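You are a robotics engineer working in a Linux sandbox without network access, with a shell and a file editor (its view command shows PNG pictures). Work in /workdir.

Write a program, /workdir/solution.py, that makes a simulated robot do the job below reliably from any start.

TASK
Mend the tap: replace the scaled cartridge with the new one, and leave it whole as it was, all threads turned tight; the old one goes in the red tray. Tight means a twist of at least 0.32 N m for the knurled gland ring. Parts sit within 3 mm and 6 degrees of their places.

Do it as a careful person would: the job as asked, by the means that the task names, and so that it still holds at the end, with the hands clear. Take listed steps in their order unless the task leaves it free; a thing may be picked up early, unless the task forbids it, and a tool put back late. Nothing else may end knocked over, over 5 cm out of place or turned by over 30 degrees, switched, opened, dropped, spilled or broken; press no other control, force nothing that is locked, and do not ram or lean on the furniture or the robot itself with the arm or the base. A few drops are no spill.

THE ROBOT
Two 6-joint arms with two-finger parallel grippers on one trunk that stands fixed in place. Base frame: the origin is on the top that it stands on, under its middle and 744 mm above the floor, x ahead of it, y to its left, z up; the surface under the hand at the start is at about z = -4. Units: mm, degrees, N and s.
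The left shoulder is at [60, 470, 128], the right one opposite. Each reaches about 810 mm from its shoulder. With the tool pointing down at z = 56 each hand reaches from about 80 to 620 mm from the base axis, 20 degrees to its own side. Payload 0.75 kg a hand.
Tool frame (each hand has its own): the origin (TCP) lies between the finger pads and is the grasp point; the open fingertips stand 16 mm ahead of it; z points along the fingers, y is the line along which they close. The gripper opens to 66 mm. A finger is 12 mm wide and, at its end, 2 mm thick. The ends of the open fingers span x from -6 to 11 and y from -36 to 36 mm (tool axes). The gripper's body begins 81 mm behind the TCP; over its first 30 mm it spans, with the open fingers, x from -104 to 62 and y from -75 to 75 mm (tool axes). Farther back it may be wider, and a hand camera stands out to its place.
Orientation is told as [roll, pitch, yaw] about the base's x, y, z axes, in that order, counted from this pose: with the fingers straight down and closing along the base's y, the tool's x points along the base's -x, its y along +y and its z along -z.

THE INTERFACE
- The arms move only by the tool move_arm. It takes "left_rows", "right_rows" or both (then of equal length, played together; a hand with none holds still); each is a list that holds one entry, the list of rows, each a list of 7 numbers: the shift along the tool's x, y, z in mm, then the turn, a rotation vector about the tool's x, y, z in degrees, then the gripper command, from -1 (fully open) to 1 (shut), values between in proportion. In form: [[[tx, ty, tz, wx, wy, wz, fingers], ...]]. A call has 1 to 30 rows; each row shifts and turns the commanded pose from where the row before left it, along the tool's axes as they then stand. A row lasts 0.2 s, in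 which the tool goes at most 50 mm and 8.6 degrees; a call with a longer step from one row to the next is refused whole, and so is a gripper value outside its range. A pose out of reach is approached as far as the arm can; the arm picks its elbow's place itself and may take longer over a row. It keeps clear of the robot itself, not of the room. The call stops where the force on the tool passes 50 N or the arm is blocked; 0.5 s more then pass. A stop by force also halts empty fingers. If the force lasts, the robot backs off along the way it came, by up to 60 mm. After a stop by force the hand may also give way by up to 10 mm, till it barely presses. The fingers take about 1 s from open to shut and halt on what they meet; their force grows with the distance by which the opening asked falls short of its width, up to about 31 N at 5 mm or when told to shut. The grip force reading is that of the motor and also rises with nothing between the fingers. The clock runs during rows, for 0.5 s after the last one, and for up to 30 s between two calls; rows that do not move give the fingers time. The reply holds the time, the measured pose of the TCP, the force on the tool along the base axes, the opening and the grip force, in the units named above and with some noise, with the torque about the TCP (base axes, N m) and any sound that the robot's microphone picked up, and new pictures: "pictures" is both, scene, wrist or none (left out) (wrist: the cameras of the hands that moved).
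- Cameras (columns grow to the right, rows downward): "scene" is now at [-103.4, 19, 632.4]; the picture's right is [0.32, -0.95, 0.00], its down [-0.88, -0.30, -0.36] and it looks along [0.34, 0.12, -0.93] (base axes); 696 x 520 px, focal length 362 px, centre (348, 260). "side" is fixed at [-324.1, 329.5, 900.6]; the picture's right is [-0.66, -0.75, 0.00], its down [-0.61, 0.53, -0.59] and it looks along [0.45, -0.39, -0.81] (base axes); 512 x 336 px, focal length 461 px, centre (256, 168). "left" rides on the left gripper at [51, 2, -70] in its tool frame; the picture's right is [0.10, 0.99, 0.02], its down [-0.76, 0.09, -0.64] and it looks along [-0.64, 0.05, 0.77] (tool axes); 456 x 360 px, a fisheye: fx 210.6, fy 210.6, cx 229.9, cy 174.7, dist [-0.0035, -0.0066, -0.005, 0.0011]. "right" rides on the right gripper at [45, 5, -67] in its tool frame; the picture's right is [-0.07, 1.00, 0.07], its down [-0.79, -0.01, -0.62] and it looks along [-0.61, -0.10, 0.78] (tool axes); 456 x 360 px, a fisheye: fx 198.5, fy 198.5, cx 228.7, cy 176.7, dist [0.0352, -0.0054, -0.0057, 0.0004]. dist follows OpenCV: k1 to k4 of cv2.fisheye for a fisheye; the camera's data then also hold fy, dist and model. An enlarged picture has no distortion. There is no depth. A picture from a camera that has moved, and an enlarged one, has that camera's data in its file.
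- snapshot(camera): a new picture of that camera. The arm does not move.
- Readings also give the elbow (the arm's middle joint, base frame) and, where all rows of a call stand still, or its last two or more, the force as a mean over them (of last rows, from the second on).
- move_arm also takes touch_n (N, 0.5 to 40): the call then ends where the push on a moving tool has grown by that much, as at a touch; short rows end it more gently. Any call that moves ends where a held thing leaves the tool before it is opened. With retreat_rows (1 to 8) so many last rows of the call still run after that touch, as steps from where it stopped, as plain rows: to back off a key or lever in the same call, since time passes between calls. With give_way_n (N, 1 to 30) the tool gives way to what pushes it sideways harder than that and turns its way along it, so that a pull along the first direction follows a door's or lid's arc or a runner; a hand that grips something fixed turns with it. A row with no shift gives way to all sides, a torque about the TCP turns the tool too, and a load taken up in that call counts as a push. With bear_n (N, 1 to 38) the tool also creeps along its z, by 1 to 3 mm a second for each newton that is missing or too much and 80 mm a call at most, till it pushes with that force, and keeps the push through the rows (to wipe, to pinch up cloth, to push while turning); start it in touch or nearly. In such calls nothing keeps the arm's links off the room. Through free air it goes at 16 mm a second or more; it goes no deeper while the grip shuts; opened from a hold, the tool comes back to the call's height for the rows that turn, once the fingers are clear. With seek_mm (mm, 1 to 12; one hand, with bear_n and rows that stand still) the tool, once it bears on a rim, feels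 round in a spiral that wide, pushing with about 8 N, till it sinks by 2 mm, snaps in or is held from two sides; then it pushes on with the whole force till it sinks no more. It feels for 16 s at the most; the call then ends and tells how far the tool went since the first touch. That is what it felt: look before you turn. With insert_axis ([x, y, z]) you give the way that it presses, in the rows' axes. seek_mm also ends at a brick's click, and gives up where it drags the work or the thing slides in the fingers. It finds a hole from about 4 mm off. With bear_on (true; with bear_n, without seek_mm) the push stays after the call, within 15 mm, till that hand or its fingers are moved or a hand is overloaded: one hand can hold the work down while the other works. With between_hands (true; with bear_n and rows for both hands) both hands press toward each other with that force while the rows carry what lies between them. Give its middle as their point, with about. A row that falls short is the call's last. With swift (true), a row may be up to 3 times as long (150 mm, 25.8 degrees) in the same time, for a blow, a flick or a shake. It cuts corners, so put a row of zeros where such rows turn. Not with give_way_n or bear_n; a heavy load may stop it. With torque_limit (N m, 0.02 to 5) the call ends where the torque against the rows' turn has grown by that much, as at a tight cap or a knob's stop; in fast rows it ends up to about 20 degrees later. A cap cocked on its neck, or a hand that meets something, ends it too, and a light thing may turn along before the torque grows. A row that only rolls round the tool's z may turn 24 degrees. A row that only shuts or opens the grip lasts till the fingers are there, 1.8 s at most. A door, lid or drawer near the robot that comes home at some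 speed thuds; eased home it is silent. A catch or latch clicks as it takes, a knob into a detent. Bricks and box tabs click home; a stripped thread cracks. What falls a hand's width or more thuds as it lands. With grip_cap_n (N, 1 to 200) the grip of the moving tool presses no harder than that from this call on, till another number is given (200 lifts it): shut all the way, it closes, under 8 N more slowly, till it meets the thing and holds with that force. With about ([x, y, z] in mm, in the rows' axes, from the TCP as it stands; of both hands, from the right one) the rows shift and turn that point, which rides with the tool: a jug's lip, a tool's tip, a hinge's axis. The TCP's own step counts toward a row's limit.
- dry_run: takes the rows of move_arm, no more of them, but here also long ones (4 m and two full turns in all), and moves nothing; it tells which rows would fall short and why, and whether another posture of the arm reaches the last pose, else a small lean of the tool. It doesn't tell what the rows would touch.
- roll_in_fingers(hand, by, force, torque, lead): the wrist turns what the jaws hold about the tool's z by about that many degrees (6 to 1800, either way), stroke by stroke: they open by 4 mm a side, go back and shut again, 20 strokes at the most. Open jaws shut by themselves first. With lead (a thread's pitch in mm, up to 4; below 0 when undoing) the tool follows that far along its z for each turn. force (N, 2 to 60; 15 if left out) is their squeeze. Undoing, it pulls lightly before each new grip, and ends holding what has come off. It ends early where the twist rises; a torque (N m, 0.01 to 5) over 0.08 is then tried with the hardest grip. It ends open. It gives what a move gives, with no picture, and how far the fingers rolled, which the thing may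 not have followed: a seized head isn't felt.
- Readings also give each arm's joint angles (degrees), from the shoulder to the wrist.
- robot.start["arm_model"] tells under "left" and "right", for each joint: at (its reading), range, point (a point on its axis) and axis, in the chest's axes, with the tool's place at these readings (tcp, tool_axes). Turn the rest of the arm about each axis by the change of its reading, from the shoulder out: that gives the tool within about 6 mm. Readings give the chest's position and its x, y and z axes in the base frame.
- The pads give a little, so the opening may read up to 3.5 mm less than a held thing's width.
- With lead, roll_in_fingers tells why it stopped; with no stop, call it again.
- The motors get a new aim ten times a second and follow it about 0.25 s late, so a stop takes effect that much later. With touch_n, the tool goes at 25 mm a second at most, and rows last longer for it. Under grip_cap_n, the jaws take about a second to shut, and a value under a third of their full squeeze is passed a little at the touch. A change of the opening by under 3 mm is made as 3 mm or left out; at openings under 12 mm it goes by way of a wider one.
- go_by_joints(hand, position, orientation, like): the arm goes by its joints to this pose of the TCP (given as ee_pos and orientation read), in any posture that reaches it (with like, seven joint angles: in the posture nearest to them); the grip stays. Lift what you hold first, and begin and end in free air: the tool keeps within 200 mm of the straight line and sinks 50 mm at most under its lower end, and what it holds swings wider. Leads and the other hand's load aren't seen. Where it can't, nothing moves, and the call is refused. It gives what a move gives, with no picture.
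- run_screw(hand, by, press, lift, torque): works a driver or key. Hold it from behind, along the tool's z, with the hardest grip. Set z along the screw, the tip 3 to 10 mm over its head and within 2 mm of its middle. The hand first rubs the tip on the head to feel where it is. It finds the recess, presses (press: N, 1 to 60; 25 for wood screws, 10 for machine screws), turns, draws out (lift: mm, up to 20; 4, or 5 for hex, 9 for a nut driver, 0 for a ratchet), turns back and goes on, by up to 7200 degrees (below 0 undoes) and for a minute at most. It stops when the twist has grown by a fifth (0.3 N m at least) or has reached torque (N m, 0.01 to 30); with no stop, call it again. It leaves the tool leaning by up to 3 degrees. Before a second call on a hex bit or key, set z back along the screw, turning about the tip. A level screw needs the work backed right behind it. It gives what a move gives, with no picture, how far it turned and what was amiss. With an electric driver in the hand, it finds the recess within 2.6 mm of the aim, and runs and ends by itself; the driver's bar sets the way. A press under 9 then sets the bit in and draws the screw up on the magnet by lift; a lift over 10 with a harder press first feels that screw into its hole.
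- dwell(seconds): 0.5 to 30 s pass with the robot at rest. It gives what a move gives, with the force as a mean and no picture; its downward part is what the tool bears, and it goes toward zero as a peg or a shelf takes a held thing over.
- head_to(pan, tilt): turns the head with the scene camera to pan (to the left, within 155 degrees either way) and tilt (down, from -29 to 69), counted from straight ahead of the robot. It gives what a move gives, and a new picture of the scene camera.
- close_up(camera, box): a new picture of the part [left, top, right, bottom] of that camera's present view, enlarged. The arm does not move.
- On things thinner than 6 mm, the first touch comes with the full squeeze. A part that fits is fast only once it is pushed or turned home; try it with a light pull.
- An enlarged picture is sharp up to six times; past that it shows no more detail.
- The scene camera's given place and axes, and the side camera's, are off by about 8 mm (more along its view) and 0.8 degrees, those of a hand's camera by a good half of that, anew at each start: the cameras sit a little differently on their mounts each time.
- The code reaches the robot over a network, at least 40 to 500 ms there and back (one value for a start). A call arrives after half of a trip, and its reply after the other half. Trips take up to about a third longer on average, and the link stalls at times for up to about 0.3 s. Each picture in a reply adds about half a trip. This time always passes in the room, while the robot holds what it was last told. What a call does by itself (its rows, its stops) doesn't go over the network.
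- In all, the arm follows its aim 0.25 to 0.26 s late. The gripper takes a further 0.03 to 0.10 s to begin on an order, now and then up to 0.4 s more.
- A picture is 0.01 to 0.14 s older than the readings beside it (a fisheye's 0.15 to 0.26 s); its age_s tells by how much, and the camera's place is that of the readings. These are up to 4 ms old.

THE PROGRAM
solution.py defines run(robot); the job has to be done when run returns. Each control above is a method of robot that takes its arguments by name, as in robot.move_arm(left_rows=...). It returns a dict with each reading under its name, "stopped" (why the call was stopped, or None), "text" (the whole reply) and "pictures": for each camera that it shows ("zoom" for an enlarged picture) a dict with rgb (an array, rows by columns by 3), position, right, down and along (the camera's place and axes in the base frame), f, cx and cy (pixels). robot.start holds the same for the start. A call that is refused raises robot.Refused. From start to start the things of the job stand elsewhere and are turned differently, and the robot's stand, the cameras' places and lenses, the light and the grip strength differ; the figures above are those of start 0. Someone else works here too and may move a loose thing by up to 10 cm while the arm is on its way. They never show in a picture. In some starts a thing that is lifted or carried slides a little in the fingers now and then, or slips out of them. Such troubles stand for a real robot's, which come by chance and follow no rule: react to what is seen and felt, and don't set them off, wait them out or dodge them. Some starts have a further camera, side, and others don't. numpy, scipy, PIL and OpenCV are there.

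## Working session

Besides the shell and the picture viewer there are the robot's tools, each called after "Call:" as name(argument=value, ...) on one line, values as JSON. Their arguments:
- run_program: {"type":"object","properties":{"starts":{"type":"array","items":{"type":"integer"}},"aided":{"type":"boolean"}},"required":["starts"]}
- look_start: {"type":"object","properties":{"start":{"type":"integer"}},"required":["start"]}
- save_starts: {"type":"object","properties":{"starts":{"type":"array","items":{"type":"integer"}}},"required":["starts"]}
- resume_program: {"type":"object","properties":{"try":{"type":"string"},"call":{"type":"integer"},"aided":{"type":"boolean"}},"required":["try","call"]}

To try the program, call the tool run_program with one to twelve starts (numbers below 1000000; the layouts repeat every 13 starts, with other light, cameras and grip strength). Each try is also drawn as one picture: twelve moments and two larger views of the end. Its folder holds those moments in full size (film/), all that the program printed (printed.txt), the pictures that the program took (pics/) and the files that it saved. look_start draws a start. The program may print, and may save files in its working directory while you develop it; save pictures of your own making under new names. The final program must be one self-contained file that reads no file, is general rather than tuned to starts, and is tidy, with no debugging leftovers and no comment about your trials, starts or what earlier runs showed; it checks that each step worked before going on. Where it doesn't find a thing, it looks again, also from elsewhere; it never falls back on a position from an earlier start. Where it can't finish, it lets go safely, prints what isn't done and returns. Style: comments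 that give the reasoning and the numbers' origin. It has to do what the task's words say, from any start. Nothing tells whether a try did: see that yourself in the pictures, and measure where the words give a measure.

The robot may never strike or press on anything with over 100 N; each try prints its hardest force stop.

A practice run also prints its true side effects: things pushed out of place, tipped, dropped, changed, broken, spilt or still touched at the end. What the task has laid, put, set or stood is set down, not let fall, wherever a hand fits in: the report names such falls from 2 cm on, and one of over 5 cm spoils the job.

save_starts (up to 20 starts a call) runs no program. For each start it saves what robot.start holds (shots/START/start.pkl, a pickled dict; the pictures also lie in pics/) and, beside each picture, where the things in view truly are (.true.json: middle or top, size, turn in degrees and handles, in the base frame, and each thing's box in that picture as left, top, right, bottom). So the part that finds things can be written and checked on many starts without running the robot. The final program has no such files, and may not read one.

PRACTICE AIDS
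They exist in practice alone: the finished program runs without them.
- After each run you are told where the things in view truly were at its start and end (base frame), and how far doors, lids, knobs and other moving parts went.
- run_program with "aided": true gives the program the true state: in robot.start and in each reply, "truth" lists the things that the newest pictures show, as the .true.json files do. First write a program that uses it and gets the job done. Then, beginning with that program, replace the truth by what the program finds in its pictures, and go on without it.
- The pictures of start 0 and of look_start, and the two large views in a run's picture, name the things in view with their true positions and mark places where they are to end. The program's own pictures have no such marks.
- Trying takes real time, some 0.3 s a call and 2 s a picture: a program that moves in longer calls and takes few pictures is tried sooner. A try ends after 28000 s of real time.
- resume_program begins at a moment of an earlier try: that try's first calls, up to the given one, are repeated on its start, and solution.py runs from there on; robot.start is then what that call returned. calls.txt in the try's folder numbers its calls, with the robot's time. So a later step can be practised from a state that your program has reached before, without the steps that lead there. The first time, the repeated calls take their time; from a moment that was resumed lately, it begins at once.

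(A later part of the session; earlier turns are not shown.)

View /workdir/tmp/a.png

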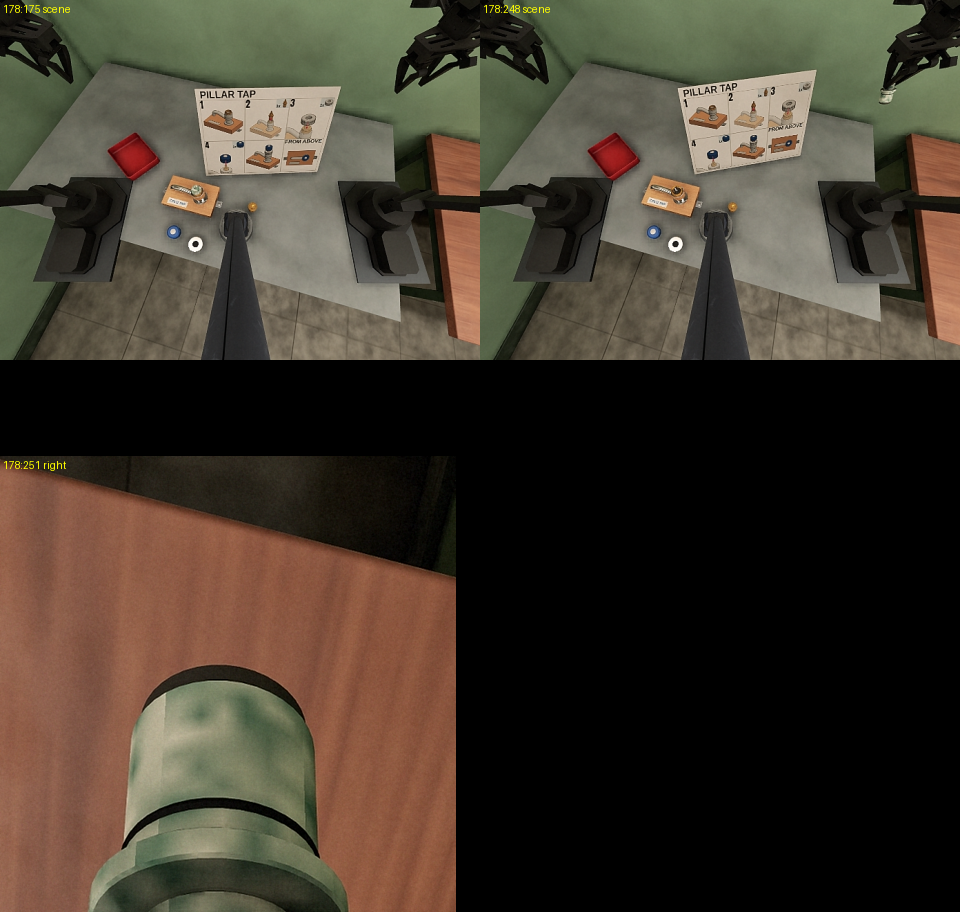

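```bash
cd /workdir && wc -l src/*.py && cat src/10_base.py src/20_picture.py
```

```text
   97 src/10_base.py
  165 src/20_picture.py
  105 src/30_tapfit.py
  125 src/35_parts.py
  235 src/40_arm.py
  134 src/50_survey.py
  460 src/60_hands.py
  251 src/70_job.py
 1572 total
import contextlib
import itertools

import cv2
import numpy as np
from scipy import ndimage
from scipy.optimize import least_squares
from scipy.spatial.transform import Rotation


class Trouble(Exception):
    """A step did not work."""


class Overload(Trouble):
    """The robot has stopped a move at its force limit."""


# ---------------------------------------------------------------- geometry
# A pose is a 4 x 4 matrix. Lengths are in mm, angles in degrees.

UP = np.array([0.0, 0.0, 1.0])
FINGERS_DOWN = np.diag([-1.0, 1.0, -1.0])  # the tool's axes at orientation 0


def turn(vector):
    return cv2.Rodrigues(np.radians(np.asarray(vector, float)))[0]


def turn_vector(matrix):
    return Rotation.from_matrix(matrix[:3, :3]).as_rotvec(degrees=True)


def pose(place=(0, 0, 0), axes=None):
    out = np.eye(4)
    out[:3, 3] = place
    if axes is not None:
        out[:3, :3] = axes
    return out


def nudge(six):
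    """The pose of a shift (first three) and a turn (last three)."""
    return pose(six[:3], turn(six[3:]))


def inverse(frame):
    return pose(-frame[:3, 3] @ frame[:3, :3], frame[:3, :3].T)


def carry(frame, points):
    return np.asarray(points, float) @ frame[:3, :3].T + frame[:3, 3]


def raised(frame, height):
    return pose(UP * height) @ frame


def steps_to(first, last, shift, angle):
    """Poses on the straight way from one to another, at most that shift and angle apart."""
    way, spin = last[:3, 3] - first[:3, 3], turn_vector(inverse(first) @ last)
    count = int(max(length(way) / shift, length(spin) / angle)) + 1
    return [pose(first[:3, 3] + share * way, first[:3, :3] @ turn(share * spin))
            for share in np.linspace(0, 1, count + 1)[1:]]


def length(vectors):
    return np.linalg.norm(vectors, axis=-1)


def unit(vectors):
    vectors = np.asarray(vectors, float)
    return vectors / (length(vectors)[..., None] + 1e-12)


def bearing(vector):
    return np.degrees(np.arctan2(vector[1], vector[0]))


def wrapped(angle):
    return (angle + 180.0) % 360.0 - 180.0


def circle(radius, height, angles=np.arange(0, 360, 15)):
    a = np.radians(angles)
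    return np.c_[radius * np.cos(a), radius * np.sin(a), np.full(len(a), height)]


def tool_down(place, yaw, lean=0.0):
    """The tool pointing down, or leaning about the line along which it closes."""
    return pose(place, turn(UP * yaw) @ FINGERS_DOWN @ turn([0, lean, 0]))


def grid(*steps):
    return np.stack(np.meshgrid(*steps, indexing="ij"), -1).reshape(-1, len(steps)).astype(float)


# ---------------------------------------------------------------- pictures

def told_frame(data):
    """A camera's pose as the robot tells it."""
    axes = np.array([data["right"], data["down"], data["along"]]).T
    return pose(data["position"], Rotation.from_matrix(axes).as_matrix())


class Picture:
    """A picture without distortion, scaled so that the grey table is (1, 1, 1)."""

    def __init__(self, data, frame):
        self.frame = frame
        self.f = data["f"]
        self.centre = np.array([data["cx"], data["cy"]]) - 0.5  # counted in pixel middles
        raw = np.asarray(data["rgb"], np.float32)
        self.rgb = cv2.GaussianBlur(raw, (0, 0), 0.8) / self.table_colour(raw)
        self.size = np.array(raw.shape[1::-1])
        hsv = cv2.cvtColor(self.rgb, cv2.COLOR_RGB2HSV)
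        self.hue, self.saturation, self.value = hsv.transpose(2, 0, 1)

    @staticmethod
    def table_colour(raw):
        """The commonest nearly neutral colour; casts reach a saturation of 0.2."""
        colours = cv2.blur(raw, (5, 5))[::4, ::4].reshape(-1, 3) + 1
        top = colours.max(1)
        neutral = (top > 65) & (colours.min(1) > 0.73 * top)
        if neutral.sum() < 100:
            return np.full(3, 140, np.float32)
        colours = colours[neutral]
        tints = colours / colours.sum(1, keepdims=True)
        off = length(tints - np.median(tints, axis=0))
        return np.median(colours[off <= np.median(off)], axis=0)

    def pixels(self, points, frame=None):
        """Where points show; `frame` is the camera's pose in their axes."""
        frame = self.frame if frame is None else frame
        seen = (np.asarray(points, float) - frame[:3, 3]) @ frame[:3, :3]
        return seen[..., :2] / np.maximum(seen[..., 2:], 1.0) * self.f + self.centre

    def rays(self, pixels):
        flat = (np.asarray(pixels, float) - self.centre) / self.f
        return flat @ self.frame[:3, :2].T + self.frame[:3, 2]

    def on_level(self, pixels, height):
        rays = self.rays(pixels)
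        return self.frame[:3, 3] + rays * (height - self.frame[2, 3]) / rays[..., 2:]

    def shows(self, pixels, margin=3):
        return ((pixels >= margin) & (pixels <= self.size - 1 - margin)).all(-1)

    def coloured(self, colour):
        hue, spread, saturation = colour
        return ((abs(wrapped(self.hue - hue)) < spread)
                & (self.saturation > saturation) & (self.value > 0.2))

    def grey(self):
        """What looks like the table, be it in shadow."""
        return (self.saturation < 0.2) & (self.value > 0.45)

    def black(self, grow=7):
        """The robot's own parts, with a border."""
        mask = ((self.value < 0.4) & (self.saturation * self.value < 0.1)).astype(np.uint8)
        return cv2.dilate(mask, np.ones((grow, grow), np.uint8))

    def covered(self, solids, frame=None):
        """The mask of convex solids, each given by its points."""
        mask = np.zeros(self.value.shape, np.uint8)
        for points in solids:
            corners = np.clip(self.pixels(points, frame), -9999, 9999).round().astype(np.int32)
            cv2.fillConvexPoly(mask, cv2.convexHull(corners), 1)
        return mask


def sample(image, pixels):
    pixels = np.asarray(pixels, np.float32)
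    if not len(pixels):
        return np.zeros(0)
    values = cv2.remap(image, pixels.reshape(len(pixels), -1, 2), None, cv2.INTER_LINEAR,
                       borderMode=cv2.BORDER_REPLICATE)
    return values.reshape(pixels.shape[:-1] + image.shape[2:])


# A model's edges are given as points and directions, such that the inside is
# on the left as the picture shows it. `frame` is the camera's pose in the
# model's axes. An image is either a plane that is greater inside, or in colour.

def line_points(first, last, count):
    """Points along an edge, short of its corners, and its direction at each."""
    first, last = np.array(first, float), np.array(last, float)
    shares = np.linspace(0.05, 0.95, count)[:, None]
    return first + shares * (last - first), np.tile(unit(last - first), (count, 1))


def joined(edges):
    return [np.vstack(column) for column in zip(*edges)]


def edge_normals(picture, points, tangents, frame):
    pixels = picture.pixels(points, frame)
    along = unit(picture.pixels(points + 0.1 * tangents, frame) - pixels)
    return pixels, np.c_[-along[:, 1], along[:, 0]]


def nearby_edges(image, pixels, normals, reach):
    """The outermost clear edge within `reach` pixels along each normal, and its steepness."""
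    steps = np.arange(reach + 1, -reach - 1.01, -0.5)
    values = sample(image, pixels[:, None] + normals[:, None] * steps[:, None])
    slopes = 2 * ndimage.gaussian_filter1d(values, 1.5, axis=1, order=1)
    slopes = length(slopes) if image.ndim == 3 else slopes
    clear = slopes[:, 1:-1] >= (0.4 if image.ndim == 3 else 1) * slopes[:, 1:-1].max(1, keepdims=True)
    best = (clear & (slopes[:, 1:-1] >= slopes[:, 2:])).argmax(1) + 1
    before, peak, after = (slopes[np.arange(len(best)), best + k] for k in (-1, 0, 1))
    fraction = np.clip((before - after) / (2 * (before - 2 * peak + after) - 1e-9), -1, 1)
    return pixels + normals * (steps[best] - 0.5 * fraction)[:, None], peak


def shift_onto(picture, image, edges, frame, shifts, gap):
    """Shifts the model by that one of `shifts` which gives most contrast across its edges."""
    points, tangents = edges
    if len(points) < 20:
        return frame
    _, normals = edge_normals(picture, points, tangents, frame)
    pixels = picture.pixels(points + shifts[:, None], frame)
    smooth = cv2.GaussianBlur(image, (0, 0), gap / 2)
    contrast = sample(smooth, pixels - gap * normals) - sample(smooth, pixels + gap * normals)
    contrast = length(contrast) if image.ndim == 3 else contrast
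    scores = (np.tanh(2 * contrast) * picture.shows(pixels)).mean(1)
    return pose(-shifts[scores.argmax()]) @ frame


def fit_edges(picture, image, edges_from, frame, spreads, reaches):
    """Refines `frame`, which may be off by about `spreads` (shift and turn of the model).

    Gives the pose, its information matrix and the share of the edge points in
    view that lie close to the model.
    """
    total = np.zeros(6)
    for reach in reaches:
        points, tangents = edges_from(frame)
        if len(points) < 20:
            return frame, None, 0.0
        pixels, normals = edge_normals(picture, points, tangents, frame)
        found, steepness = nearby_edges(image, pixels, normals, reach)
        use = picture.shows(pixels) & (steepness > 0.025)
        if use.sum() < 20:
            return frame, None, 0.0

        def misses(six):
            off = picture.pixels(points[use], nudge(six) @ frame) - found[use]
            return np.r_[(off * normals[use]).sum(1), (total + six) / spreads]

        # Gauss-Newton steps in which stray edges count ever less.
        six, count = np.zeros(6), use.sum()
        rates = np.array([misses(1e-3 * axis) - misses(six) for axis in np.eye(6)]).T / 1e-3
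        for width in reach * np.array([1, 0.5, 0.3, 0.2, 0.2, 0.2]):
            miss = misses(six)
            weights = np.r_[1 / (1 + (miss[:count] / width) ** 2), np.ones(6)]
            information = rates.T * weights @ rates
            six = six - np.linalg.solve(information, rates.T @ (weights * miss))
        close = abs(misses(six)[:count]) < reach / 3
        frame, total = nudge(six) @ frame, total + six
    return frame, information, close.sum() / picture.shows(pixels).sum()
```

```bash
cd /workdir && cat src/60_hands.py
```

```text
# ---------------------------------------------------------------- seeing and handling parts

TRAVEL = 185.0  # the TCP's height over the table at which whatever it holds clears the tap
ROLLS = sorted(range(-160, 161, 10), key=abs)  # of the wrist, in order of preference
LEANS = (0, 10, -10, 20, -20, 30)
# The undersides of the gripper's body and of its camera, and the wrist.
BODY = np.vstack([grid(np.linspace(-104, 62, 12), np.linspace(-75, 75, 11), [-81]),
                  grid([35, 57, 80], [-25, 0, 25], [-55]), grid([-45, 45], [-45, 45], [-250])])
PLAY = 22.0  # by how much the fingers are wider than a part as they come down round it
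GRASP = [0.9, 1.8, 1.3]  # how far the tool may be off as the fingers shut; they centre it along y
FITS = 0.45  # of a model's edges, 0.55 to 0.95 fit the part itself, and up to 0.33 other things
# How far a fit may shift and turn a part, in its own axes.
STANDING = [3, 3, 0.5, 0.2, 0.2, 0.01]
LYING = [0.5, 3, 3, 6, 0.2, 0.01]
IN_TAP = [0.1, 0.1, 1, 0.1, 0.1, 0.01]
SLID = [0.3, 0.2, 1, 0.01, 0.01, 0.01]
TILTED = [0.3, 0.2, 1, 0.3, 1, 0.01]


def grip_on(part, lean, yaw=0):
    """The pose in the tool's frame of the ground under a part that is taken as planned.

    The pads' middle lies 2.5 mm off the wrist's axis. The ring has to be on
    that axis to be turned. The tips go 11 mm past a lying cartridge's stem,
    which is 18 mm over the table.
    """
    aside = 0 if "ring" in part.name else 2.5
    past = 11 if part.lies else PAD
    return pose([aside, 0, TIP - past]) @ inverse(tool_down((part.attitude @ part.pivot)[:3, 3], yaw, lean))


class Hands:
    """Both arms, of which one works at a time while the other rests."""

    def __init__(self, robot):
        self.arms = {side: Arm(robot, side) for side in ("left", "right")}
        self.survey = Survey(robot, self.arms)
        self.arm = self.arms["right"]
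        self.held = self.grip = None  # the part in the working hand, and its pose there

    # Places

    def seat(self, part):
        return self.survey.tap[:3, 3] + UP * part.seat

    def height(self):
        """How far the held part is over its seat."""
        return (self.arm.tool @ self.grip)[2, 3] - self.seat(self.held)[2]

    def at_tap(self, frame):
        return length(frame[:2, 3] - self.survey.tap[:2, 3]) < 20

    def on_block(self, place):
        x, y, _ = self.survey.from_tap(pose(place))[:3, 3]
        return BLOCK_X[0] < x < BLOCK_X[1] and BLOCK_Y[0] < y < BLOCK_Y[1]

    def nearest_arm(self, place):
        return min(self.arms.values(), key=lambda arm: length(place - arm.shoulder))

    def other_arm(self, arm):
        return self.arms["left" if arm.side == "right" else "right"]

    # Seeing

    def hand_in(self, picture, with_load=False):
        """The mask of the working hand's fingers in a picture of its own camera."""
        solids = finger_solids(self.arm.width)
        if with_load:
            solids += [carry(self.grip, solid) for solid in self.held.solids()]
        mask = picture.covered([carry(self.arm.tool, solid) for solid in solids])
        return cv2.dilate(mask, np.ones((13, 13), np.uint8))

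    def fit(self, part, guesses, shifts, camera=None):
        """Looks at a part; gives its true pose and the share of its edges that fit.

        Each guess is a frame, which may be off by one of `shifts`, and the freedom to refine it.
        """
        reach = part.radius + 4
        box = grid([-reach, reach], [-reach, reach], [-4, part.height + 4])
        room = [carry(frame, box) + shift for frame, _ in guesses for shift in grid(*zip(shifts.min(0), shifts.max(0)))]
        picture = self.survey.close_up(camera or self.arm.side, np.vstack(room))
        hidden = self.hand_in(picture) * (camera != "scene")

        def edges(seen):
            points, tangents = part.edges(picture, part.pivot @ seen, hidden)
            points = points - part.pivot[:3, 3]
            on_tap = carry(inverse(self.survey.tap) @ picture.frame @ inverse(seen), points) / self.survey.scale
            free = (length(on_tap[:, :2]) > RIM[0]) | (on_tap[:, 2] > RIM[1] + 6)  # the thread's edges mislead
            return points[free], tangents[free]

        fits = []
        for frame, freedom in guesses:
            seen = inverse(frame @ part.pivot) @ picture.frame
            seen = shift_onto(picture, picture.rgb, edges(seen), seen, shifts @ frame[:3, :3], 4)
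            seen, _, share = fit_edges(picture, picture.rgb, edges, seen, freedom, (10, 7, 5))
            if part.is_twin(picture, picture.covered(part.solids(), part.pivot @ seen) > hidden):
                share = 0.0
            fits.append((picture.frame @ inverse(part.pivot @ seen), share))
            if share > 0.75:
                break
        # The first guess is the likeliest, and clutter can favour a wrong one by 0.15.
        return max(fits, key=lambda fit: fit[1] + 0.15 * (fit is fits[0]))

    def see_loose(self, part, slack, camera=None, frames=None):
        """Finds a part on the table or the block, up to `slack` mm from its frame or from one of `frames`."""
        steps, frames = np.linspace(-slack, slack, 31), frames or [part.frame]
        guesses = [(frame, STANDING if frame[2, 2] > 0.5 else LYING) for frame in frames]
        seen, share = self.fit(part, guesses, grid(steps, steps, [0]), camera)
        if share < FITS:
            raise Trouble(f"{part.name} is not where it was")
        # Its height and tilt are known better than they are seen.
        part.frame = max(frames, key=lambda frame: frame[:3, 2] @ seen[:3, 2])
        if part.lies:
            part.frame = pose(axes=turn(UP * (bearing(seen[:3, 2]) - bearing(part.frame[:3, 2])))) @ part.frame
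        part.frame = pose(((seen - part.frame) @ part.pivot)[:3, 3] * [1, 1, 0]) @ part.frame

    def see_in_tap(self, part):
        """How far a part is over its seat; 0 if it is not made out, for the fingers to try."""
        steps = np.arange(-1, 1.1, 0.5)
        frame, share = self.fit(part, [(pose(self.seat(part)), IN_TAP)], grid(steps, steps, np.arange(-1, 24)))
        return frame[2, 3] - self.seat(part)[2] if share > FITS else 0

    def still_held(self):
        """The pads give, so that the opening reads about 1 mm less than the part's width."""
        return abs(self.arm.width + 1 - self.held.width) < 3

    def see_held(self):
        """Finds how the held part sits in the fingers, since it may have slid."""
        if not self.still_held():
            raise Trouble(f"{self.held.name} has left the fingers")
        frame = self.arm.tool @ self.grip
        guesses = [(frame, SLID)] + [(self.held.tilted(frame, tilt), TILTED) for tilt in sorted(range(-16, 17, 4), key=abs)]
        shifts = grid(np.arange(-5, 5.1, 0.5), [0], np.arange(-4, 14, 0.5)) @ self.arm.tool[:3, :3].T
        frame, share = self.fit(self.held, guesses, shifts)
        if share > 0.5:
            self.grip = inverse(self.arm.tool) @ frame

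    def table_view(self, lookout=None):
        """A picture of the table: from the head with both arms out of the way, or from a hand."""
        if lookout is None:
            self.rest(self.arm)
            return self.survey.close_up("scene", grid([-120, 340], [-430, 430], [self.survey.table]))
        self.use(lookout)
        side = np.sign(lookout.shoulder[1])
        lookout.go_to(tool_down([110, side * 180, 260], -side * 80, 10))
        return self.survey.close_up(lookout.side, grid([-80, 300], [-side * 40, side * 400], [self.survey.table]))

    def find(self, part):
        """Whether a part stands on the table or the block. Looks first where it was left."""
        last = self.survey.tap if part.frame is None else part.frame
        block, middle_height = BLOCK_TOP * self.survey.scale, min(part.height - 3, 20)
        for lookout in (None, self.arm, self.other_arm(self.arm)):
            picture = self.table_view(lookout)
            places = [last[:3, 3]]
            _, _, stats, middles = cv2.connectedComponentsWithStats(part.patches(picture))
            for middle, area in zip(middles[1:], stats[1:, cv2.CC_STAT_AREA]):
                high, low = (picture.on_level(middle, self.survey.table + z + middle_height) for z in (block, 0))
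                place = (high if self.on_block(high) else low) - UP * middle_height
                radius = np.sqrt(area / np.pi) * carry(inverse(picture.frame), place)[2] / picture.f
                if 0.25 < radius / part.radius < 1.8 and place[0] < 340 and abs(place[1]) < 420:
                    places.append(place)
            places = [place for place in places if not self.at_tap(pose(place))]
            for place in sorted(places, key=lambda place: length(place - last[:3, 3]))[:6]:
                with contextlib.suppress(Trouble):
                    self.see_loose(part, 15, lookout.side if lookout else "scene", part.rests_at(place))
                    return True
        part.frame = None
        return False

    def free_spots(self, arms, reach):
        """Places on the bare table within `reach` of these arms' shoulders, the roomiest first."""
        picture = self.table_view()
        xs, ys = np.arange(-120, 320, 2), np.arange(-400, 400, 2)
        cells = grid(xs, ys, [self.survey.table])
        pixels = picture.pixels(cells).reshape(len(xs), len(ys), 2)
        # Soft shadows stay under this steepness; the edges of things pass it.
        steepness = ndimage.gaussian_gradient_magnitude(np.log(sample(picture.rgb, pixels).mean(2) + 0.05), 1)
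        grey = sample(picture.grey().astype(np.uint8), pixels) > 0
        bare = (steepness < 0.035) & grey & picture.shows(pixels)
        room = 2 * ndimage.distance_transform_edt(np.pad(bare, 1))[1:-1, 1:-1].ravel()
        # Beside tall things the whole hand needs room: the head's mast on the
        # origin, and the leaflet, whose edges are the colourless ones ahead of the tap.
        ahead = np.maximum(cells[:, 0] - self.survey.tap[0, 3], 0)
        from_leaflet = 2 * ndimage.distance_transform_edt(bare | ndimage.binary_dilation(~grey, iterations=10)).ravel()
        from_tap = length(cells - self.survey.tap[:3, 3])
        from_shoulders = np.array([length((cells - arm.shoulder)[:, :2]) for arm in arms])
        leeway = np.min([room, from_leaflet - 0.35 * ahead, length(cells) - 85], axis=0)
        scores = np.minimum(leeway, 65) - 0.03 * from_tap - 0.25 * ahead
        cramped = (room < 42) | (from_tap < 125) | (from_shoulders.min(0) < 190)
        scores[cramped | (from_shoulders.max(0) > reach)] = -np.inf
        spots = []
        while scores.max() > -np.inf and len(spots) < 12:
            spots.append(cells[scores.argmax()])
            scores[length(cells - spots[-1]) < 30] = -np.inf
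        return spots

    def see_tray(self):
        """The middle of the red tray's floor, and whether something is in the tray."""
        self.rest(self.arm)
        for pan in (0, 40, -40):
            picture = self.survey.overview(pan)
            red = picture.coloured(RED)
            outlines, _ = cv2.findContours(red.astype(np.uint8), cv2.RETR_EXTERNAL, cv2.CHAIN_APPROX_SIMPLE)
            hulls = [cv2.convexHull(outline) for outline in outlines if cv2.contourArea(outline) > 1200]
            if hulls:
                break
        else:
            raise Trouble("the red tray is nowhere to be seen")
        tray = cv2.fillConvexPoly(np.zeros(red.shape, np.uint8), max(hulls, key=cv2.contourArea), 1)
        # Its walls are 30 mm high and its floor 4 mm thick; a cartridge covers 200 pixels or more.
        middle = picture.on_level(np.argwhere(tray)[:, ::-1], self.survey.table + 18).mean(0)
        filled = (ndimage.binary_erosion(tray, iterations=3) & (picture.saturation < 0.35)).sum() > 60
        if pan:
            self.survey.overview(0)
        return np.array([*middle[:2], self.survey.table + 4]), filled

    def check_ground(self, place, colour):
        """Makes sure that the ground under the held part is as it was when the hand set out."""
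        disc = place + np.vstack([circle(radius, 0, np.arange(0, 360, 5)) for radius in (0, 12, 24, 36)])
        picture = self.survey.close_up(self.arm.side, place + circle(60, 0))
        pixels = picture.pixels(disc)
        free = picture.shows(pixels) & (sample(self.hand_in(picture, True), pixels) == 0)
        ground = picture.coloured(colour) if colour else picture.grey()
        if (free & (sample(ground.astype(np.uint8), pixels) == 0)).sum() > 0.12 * len(disc):
            raise Trouble(f"the place for {self.held.name} has changed")

    # Moving

    def use(self, arm):
        if arm is not self.arm:
            self.rest(self.arm)
        self.arm = arm

    def rise(self):
        way = self.survey.table + TRAVEL - self.arm.tool[2, 3]
        if way > 12:
            self.arm.line(raised(self.arm.tool, way), 12)

    def rest(self, arm):
        """Parks an arm high and ahead of its shoulder, where it hides nothing."""
        side = np.sign(arm.shoulder[1])
        goal = tool_down([276, side * 391, 330], -side * 20)
        if length(goal[:3, 3] - arm.tool[:3, 3]) > 30:
            self.rise()
            arm.go_to(goal)

    def has_room(self, tool, part):
        """Whether the hand, open for a part, keeps 5 mm or more off the pillar, the spout and the head's motor."""
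        top = (RIM if part.lies else KNOB_EDGE)[1] + 5  # the tap is empty while a cartridge lies about
        pieces = [(BODY, 38)]
        if not self.at_tap(tool):
            fingers = [np.linspace(*ends, 20) for solid in finger_solids(min(part.width + PLAY, OPENING))
                       for ends in itertools.combinations(solid, 2)]
            pieces.append((np.vstack(fingers), 27))
        for points, radius in pieces:
            x, y, z = carry(inverse(self.survey.tap) @ tool, points).T / self.survey.scale
            if (((np.hypot(x, y) < radius) & (z < top)) | ((abs(x - 50) < 54) & (abs(y) < 16) & (z < 93))).any():
                return False
        x, y, z = carry(tool, BODY).T
        return not ((np.hypot(x, y) < 35) & (z < 135)).any()  # that motor stands on the origin

    def overreach(self, tool):
        """Ranks a pose by how many centimetres the hand reaches beyond the block.

        The leaflet stands there, between the arms and leaning back, so that
        of two poses far beyond the block the one farther out is better.
        """
        x, y, z = carry(tool, BODY).T
        beyond = max(((x - 0.4 * (z - self.survey.table)).max() - self.survey.tap[0, 3] - BLOCK_Y[1]) // 10, 1)
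        return beyond, -abs(y.mean()) * (beyond > 6)

    def way_over(self, part, places, grips, rolls=ROLLS):
        """The first place and grip with which the working hand can have a part at rest, or None.

        Gives the frame of the ground under the part, the grip and the route to travelling height over it.
        """
        arm = self.arm
        for place, grip in ((place, grip) for place in places for grip in grips):
            frames = [pose(place, turn(UP * (bearing(place - arm.shoulder) - roll))) for roll in rolls]
            for frame in sorted(frames, key=lambda frame: self.overreach(frame @ inverse(grip))):
                tool = frame @ inverse(grip)
                if self.has_room(tool, part):
                    way = self.survey.table + TRAVEL - tool[2, 3]
                    postures = [arm.posture_for(raised(tool, way * share)) for share in (1, 0.5, -0.05)]
                    route = all(posture is not None for posture in postures) and arm.clear_route(*postures)
                    if route:
                        return frame, grip, route
        return None

    def holds_on(self, part, leans):
        """The place, grips and rolls with which a loose part might be taken."""
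        ground = part.frame @ inverse(part.attitude)
        if not part.lies:
            return [ground[:3, 3]], [grip_on(part, lean) for lean in leans], ROLLS
        # It is round, so the hand may also lean sideways, and face either way along it.
        sideways = [part.toppled @ pose(axes=turn(UP * angle)) @ inverse(part.toppled) for angle in (0, 15, -15)]
        grips = [grip_on(part, *way) @ side for side in sideways for lean in leans for way in ((lean, 180), (-lean, 0))]
        grips.sort(key=lambda grip: self.overreach(ground @ inverse(grip)))
        return [ground[:3, 3]], grips, [bearing(ground[:3, 3] - self.arm.shoulder) - bearing(ground[:3, 0])]

    def can_take(self, arm, part, leans):
        self.use(arm)
        return self.way_over(part, *self.holds_on(part, leans)) is not None

    def go_over(self, part, places, grips, rolls=ROLLS):
        way = self.way_over(part, places, grips, rolls)
        if way is None:
            raise Trouble(f"the {self.arm.side} hand finds no way for {part.name}")
        frame, grip, route = way
        self.arm.swing(route)
        return frame, grip

    # Handling

    def close_on(self, part, grip):
        self.arm.fingers(0)
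        off = carry(inverse(self.arm.tool @ grip), part.frame[:3, 3])
        self.held, self.grip = part, grip @ pose(off * [1, 0, 1])
        if not self.still_held():
            raise Trouble(f"the fingers missed {part.name}")

    def let_go(self, gap=14):
        """Takes the strain off the arm, lest it spring, and opens the fingers."""
        part, self.held = self.held, None
        self.arm.line(self.arm.tool, load=0)
        self.arm.fingers(max(part.width, self.arm.width) + gap)

    def grasp_in_tap(self, part, rolls=ROLLS):
        """Takes hold of a part in the tap; gives the tool's pose for the part at its seat."""
        arm = self.nearest_arm(self.seat(part))
        self.use(arm)
        arm.fingers(OPENING)
        frame, grip = self.go_over(part, [self.seat(part)], [grip_on(part, 0)], rolls)
        self.survey.sight(arm.side)
        frame[:3, 3] = self.seat(part)
        if part.is_cartridge:  # little of it shows, so the fingertips feel for its flange
            arm.fingers(part.width + 8)
            arm.come_down(raised(frame, 25) @ inverse(grip), [1.5, 1.5, 7])
            height = arm.push(raised(frame, -1) @ inverse(grip), 6, 2.5)
        else:
            height = self.see_in_tap(part)
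        part.frame = raised(frame, max(height, 0))
        arm.come_down(part.frame @ inverse(grip), GRASP)
        self.close_on(part, grip)
        return frame @ inverse(self.grip)

    def tips_at(self, part, height):
        """The upright tool's pose over a part in the tap, with the fingertips that high over the table."""
        return pose(self.survey.tap[:3, 3] + UP * (height - part.hold), part.frame[:3, :3]) @ inverse(grip_on(part, 0))

    def press_flange(self, most):
        """Eases the grip on a cartridge and presses on its flange; gives how far that is over its seat."""
        goal = self.tips_at(self.held, FLANGE * self.survey.scale + 1)  # the tips touch 1 mm ahead of their outline
        self.let_go(3)
        height = self.arm.push(goal, most, 2.5)
        self.arm.line(self.arm.tool, load=0)
        return height

    def feel_in(self, seated, height, slack):
        """Lowers the held part lightly to `height` over its seat; wiggles it if it stops over `slack` short."""
        for way in (None, *seated[:3, :2].T):
            if way is not None:
                self.arm.rock(way * 6)
            if self.height() < height or self.arm.push(raised(seated, height), 6) < slack:
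                return
        if self.height() > height + 7:
            raise Trouble(f"{self.held.name} does not find its way in")

    def lift_off(self, seated, height):
        """Draws the held part straight up till it is `height` over its seat, and then clear."""
        if self.height() < height and self.arm.push(raised(seated, height), 30, 2.5) > 3:
            raise Trouble(f"{self.held.name} does not come off")
        self.rise()
        self.see_held()

    def pick_up(self, part, leans):
        """Takes a loose part, looking at it anew on the way down."""
        arm = self.arm
        arm.fingers(part.width + PLAY)
        part.frame, grip = (frame @ part.attitude for frame in self.go_over(part, *self.holds_on(part, leans)))
        for height, slack in ((80 - part.hold * (not part.lies), 12), (32, 5)):
            arm.line(raised(part.frame @ inverse(grip), height), 15)
            self.see_loose(part, slack)
        if part.lies:
            arm.fingers(part.width + 8)  # then they are no wider than its flange
        arm.come_down(part.frame @ inverse(grip), GRASP)
        self.see_loose(part, 4)
        self.close_on(part, grip)
        arm.line(raised(arm.tool, 12), 4)
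        self.see_held()
        self.rise()

    def set_down(self, places, colour=None, rolls=ROLLS):
        """Stands the held part at the first of these places that the hand can get to; held across, it is laid."""
        arm, part = self.arm, self.held
        attitude = part.toppled if self.grip[2, 2] > -0.5 else np.eye(4)
        ground, grip = self.go_over(part, places, [self.grip @ inverse(attitude)], rolls)
        if not self.on_block(ground[:3, 3]):
            self.check_ground(ground[:3, 3], colour)
        arm.line(raised(ground @ inverse(grip), 20), 15)
        self.see_held()
        goal = ground @ attitude @ inverse(self.grip)
        arm.line(raised(goal, 5), 5)
        if arm.push(raised(goal, -7 - part.hold), 5) < 0.5:
            raise Trouble(f"there is nothing under {part.name}")
        part.frame = ground @ attitude
        self.let_go()
        self.rise()

    def stand_up(self, part):
        """Stands up a cartridge if it has toppled.

        The hand takes it leaning 32 degrees one way and sets it down leaning
        50 the other way, from behind, where there is nothing; thus its body
        stays 30 mm over the table both times. Where there is no room to lean
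        the cartridge is first laid elsewhere.
        """
        for _ in range(3):
            if not part.lies:
                return
            if not self.held:
                near, leans = self.nearest_arm(part.frame[:3, 3]), (32, 0, 20, -20)
                self.use(near if self.can_take(near, part, leans) else self.other_arm(near))
                self.pick_up(part, leans)
            from_behind = -np.sign(self.arm.shoulder[1]) * np.array([90, 70, 110])
            self.set_down(self.free_spots([self.arm], 400), rolls=from_behind)
        raise Trouble(f"{part.name} has toppled")

    def meeting_places(self):
        """Where both hands reach: that is little more than the middle line, where the block usually is."""
        for side in (-38, 38):
            spots = self.survey.on_tap(grid(range(60, 101, 10), [side], [BLOCK_TOP]))
            yield from sorted(spots[abs(spots[:, 1]) < 70], key=lambda spot: abs(spot[1]))
        yield from self.free_spots(self.arms.values(), 530)

    def fetch(self, part, arm):
        """Gets a loose or held part into that hand; the other one passes it on if need be."""
        if not self.held:
            if not self.can_take(arm, part, LEANS):
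                self.stand_up(part)
                self.use(self.other_arm(arm))
            self.pick_up(part, LEANS)
        if self.arm is not arm:
            self.set_down(self.meeting_places())
            self.use(arm)
            self.pick_up(part, LEANS)

    def offer(self, height, rolls=ROLLS):
        """Brings the held part onto the tap's axis, `height` over its seat; gives the tool's pose at the seat."""
        frame, _ = self.go_over(self.held, [self.seat(self.held)], [self.grip], rolls)
        self.survey.sight(self.arm.side)
        self.see_held()
        frame[:3, 3] = self.seat(self.held)
        self.held.frame, over = frame, raised(frame, height * self.survey.scale)
        self.arm.line(raised(over @ inverse(self.grip), 7), 8)
        self.see_held()
        self.arm.settle(over @ inverse(self.grip), [0.6, 0.6, 2])
        return frame @ inverse(self.grip)
```

```bash
cd /workdir && cat src/70_job.py
```

```text
# ---------------------------------------------------------------- the job

STROKE = 150.0  # the wrist rolls from this angle to its negative; its ends are at 175
THREAD = 7.5  # how far the ring rises till it is off its thread
TIGHT = 0.55  # N m as read: the 0.32 asked for, the wrist's friction of up to 0.1 and a margin
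FRICTION = 12.0  # N that the joints' friction may add to the reading as the hand rises
TRIES = 8  # for each step


class Job(Hands):
    """The steps. Each can begin anew from whatever a failed try has left."""

    def look_round(self):
        survey = self.survey
        for arm in self.arms.values():
            self.rest(arm)
            arm.by_joints(arm.command, arm.motors)
        survey.find_tap()
        near = self.nearest_arm(survey.tap[:3, 3])
        # Views as distance short of the tap, height, roll and lean.
        for arm, views in ((self.other_arm(near), [(60, 220, 0, -20), (110, 200, 70, 0)]),
                           (near, [(0, 230, 60, 0), (0, 185, -70, 0), (0, 180, 60, 0)])):
            self.use(arm)
            heading = bearing(survey.tap[:3, 3] - arm.shoulder)
            tap_seen, fingers_seen = False, survey.sight_fingers(arm, 0.95)
            for back, height, roll, lean in views:
                place = survey.on_tap(UP * height) - circle(back, 0, [heading])[0]
                posture = arm.posture_for(tool_down(place, heading - roll, lean))
                route = posture is not None and arm.clear_route(posture)
                if route:
                    arm.swing(route)
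                    fingers_seen = fingers_seen or survey.sight_fingers(arm, 0.9)
                    tap_seen |= survey.sight(arm.side, with_knob=True, rough=True)
            # Against something dark a part of the fingers' outline is lost; at a pinch that will do.
            if not (tap_seen and (fingers_seen or survey.sight_fingers(arm, 0.7))):
                raise Trouble(f"the {arm.side} hand's camera does not make out the tap and the fingers")
        self.knob, self.ring, self.old, self.new = parts_at(survey.scale)
        for part in (self.knob, self.ring, self.old):
            part.frame = pose(self.seat(part))

    def is_off(self, part):
        """Whether a part stands somewhere off the tap."""
        left_in_tap = part.frame is not None and self.at_tap(part.frame)
        return not left_in_tap and self.find(part)

    def take_off(self, part, release):
        spots = self.free_spots([self.nearest_arm(self.seat(part))], 400)
        if not self.held:
            if self.is_off(part):
                return
            release()
        self.set_down(spots)

    def pull_knob(self):
        self.take_off(self.knob, lambda: self.lift_off(self.grasp_in_tap(self.knob), 18))

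    def undo_ring(self):
        self.take_off(self.ring, self.unscrew)

    def on_axis(self, height):
        """The tool as it is rolled, on the tap's axis, with the held part `height` over its seat."""
        tool = self.arm.tool
        return pose([*self.survey.tap[:2, 3], tool[2, 3] + height - self.height()], tool[:3, :3])

    def regrip_ring(self, roll):
        self.see_held()
        self.ring.frame[:3, 3] = self.seat(self.ring) + UP * max(self.height(), 0)
        self.let_go()
        self.arm.roll_to(roll, 22)
        grip = grip_on(self.ring, 0)
        self.arm.settle(self.ring.frame @ inverse(grip), GRASP)
        self.close_on(self.ring, grip)

    def ring_lifts(self):
        """Whether the held ring follows a light pull by 3 mm; on its thread it gives 1.5 at the most."""
        arm, tool = self.arm, self.arm.tool
        for most in (8, 14):
            if arm.push(raised(tool, 6), most, 2) < 3:
                return True
            if arm.force[2] < -FRICTION - 2:
                break
        arm.line(tool, load=0)
        return False

    def unscrew(self):
        """Turns the ring till a light pull lifts it; that takes about four turns."""
        self.grasp_in_tap(self.ring, [STROKE])
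        for _ in range(11):
            if self.height() > THREAD / 2 and self.ring_lifts():
                return self.lift_off(self.on_axis(0), 27)
            # A tight ring gives within these slow degrees; one that still binds is taken anew, not forced.
            self.arm.roll_to(STROKE - 20, 5)
            if self.arm.torque[2] > -TIGHT:
                self.arm.roll_to(-STROKE, 20, torque_limit=0.5)
            self.regrip_ring(STROKE)
        raise Trouble("the gland ring does not come free")

    def draw_old(self):
        """Works the old cartridge up till its seal is free, 22 mm over its seat.

        The seal may hold as hard as the pads do, so a plain pull could slip
        off. Rocked, it walks out; but under a hard pull the pads walk up its
        neck too, and then go down for a new grip while the seal holds it.
        """
        seated = self.grasp_in_tap(self.old)
        arm, old = self.arm, self.old
        gripped_at, lead, strained = self.height(), 6, False
        for _ in range(40):
            before = self.height()
            if before > 26:
                return self.lift_off(raised(seated, arm.tool[2, 3] - seated[2, 3] - before), 38)
            if strained and gripped_at + 7 < before < 18:
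                gripped_at, strained = self.press_flange(3), False
                old.frame[2, 3] = self.seat(old)[2] + gripped_at
                self.close_on(old, self.grip)
                continue
            arm.line(raised(seated, arm.tool[2, 3] - seated[2, 3] + lead), 2, load=0)
            strained |= arm.force[2] < -FRICTION - 6
            if self.height() < before + 2:
                arm.rock(old.frame[:3, 0] * 9)
            if self.height() < before + 2:
                lead = min(lead + 2, 14)
        raise Trouble("the old cartridge does not come loose")

    def bin_old(self):
        spot, filled = self.see_tray()
        if not filled:
            if not (self.held or self.is_off(self.old)):
                self.draw_old()
            self.fetch(self.old, self.nearest_arm(spot))
            self.set_down([spot], RED)
            self.check_tray()

    def check_tray(self):
        if not self.see_tray()[1]:
            raise Trouble("the old cartridge is not in the tray")

    def bring(self, part, height, rolls=ROLLS):
        """Gets a part onto the tap's axis, held; gives the tool's pose for the part at its seat."""
        if not (self.held or self.is_off(part)):
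            return self.grasp_in_tap(part, rolls)
        self.stand_up(part)
        self.fetch(part, self.nearest_arm(self.seat(part)))
        if part is self.ring and length(self.grip[:2, 2]) > 0.14:  # 8 degrees aslant, the wrist cannot turn it
            self.set_down(self.free_spots([self.arm], 400))
            self.pick_up(part, [0])
        return self.offer(height, rolls)

    def insert_new(self):
        """Pushes the new cartridge home, no harder than its seal needs.

        The pads may slide down its neck, so the fingertips feel for the last of the way.
        """
        seated = self.bring(self.new, 34)
        self.feel_in(seated, 19, 3)  # its body meets the rim 25 mm over the seat, its seal at 22
        if self.height() > 2 and self.arm.push(raised(seated, 2), 70, 2.5) > 18:
            raise Trouble("the new cartridge sticks at the rim")
        if self.press_flange(70) > 1.5:
            raise Trouble("the new cartridge does not go home")
        self.arm.fingers(self.new.width + PLAY)
        self.rise()

    def tighten(self):
        """Turns on in small steps; whether the twist then reaches its mark."""
        twists = [0.0]
        while len(twists) < 25 and twists[-1] < TIGHT:
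            self.arm.send([self.arm.command @ pose(axes=turn(UP * 3))])
            twists.append(self.arm.torque[2])
        # Pads that slip short of the mark have still done enough if they keep up 0.44 N m.
        return twists[-1] >= TIGHT or np.median(twists[-9:]) > 0.44

    def screw_ring(self):
        self.bring(self.ring, 30, [-STROKE])
        for _ in range(12):
            if self.height() > THREAD - 2:  # a light push helps the thread to catch
                self.arm.push(self.on_axis(2), 6)
            self.arm.roll_to(STROKE, 10, torque_limit=0.2)
            stiff = self.arm.stopped or self.arm.torque[2] > 0.25
            self.regrip_ring(-STROKE)
            if stiff and self.tighten():
                break
        else:
            raise Trouble("the gland ring does not come tight")
        self.see_held()
        height = self.height()
        self.let_go()
        self.rise()
        if height > 2.5:
            self.unscrew()
            raise Trouble("the gland ring binds short of its seat")

    def push_knob(self):
        """Slides the knob onto the stem and presses on its top, since the pads would slip, till it snaps."""
        seated = self.bring(self.knob, 19)
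        arm, knob = self.arm, self.knob
        self.feel_in(seated, 0, 7)
        self.let_go()
        top = self.tips_at(knob, knob.seat + knob.height)
        arm.line(raised(top, 16), 8)
        if "snap" not in arm.last_sound:
            arm.fingers(8)
            arm.settle(raised(top, 7), [2, 2, 3])
            arm.push(raised(top, -5), 60, 2.5)
        self.rise()
        if "snap" not in arm.last_sound:
            raise Trouble("the knob does not snap home")

    def recover(self):
        """Gets the working hand up and clear. A part that is well into the tap is left there."""
        part = self.held
        if part and not self.still_held():
            part.frame = None
            self.let_go()
        elif part and self.at_tap(self.arm.tool) and self.height() < 10:
            self.let_go()
        self.rise()

    def withdraw(self):
        if self.held:
            self.set_down(self.free_spots([self.arm], 400))
        self.rest(self.arm)


STEPS = [("find the tap", Job.look_round),
         ("take the knob off", Job.pull_knob),
         ("take the gland ring off", Job.undo_ring),
         ("put the old cartridge in the red tray", Job.bin_old),
         ("fit the new cartridge", Job.insert_new),
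         ("screw the gland ring tight", Job.screw_ring),
         ("press the knob on", Job.push_knob),
         ("leave the old cartridge in the red tray", Job.check_tray)]


def succeeds(robot, job, step):
    for _ in range(TRIES):
        try:
            step(job)
            return True
        except (Trouble, robot.Refused) as trouble:
            print("Trouble:", trouble)
            with contextlib.suppress(Trouble, robot.Refused):
                job.recover()
    return False


def run(robot):
    job = Job(robot)
    undone = list(itertools.dropwhile(lambda step: succeeds(robot, job, step[1]), STEPS))
    if not succeeds(robot, job, Job.withdraw):
        undone.append(("get the hands clear", None))
    print("Not done: " + "; ".join(name for name, _ in undone) if undone else "The tap is mended.")
```

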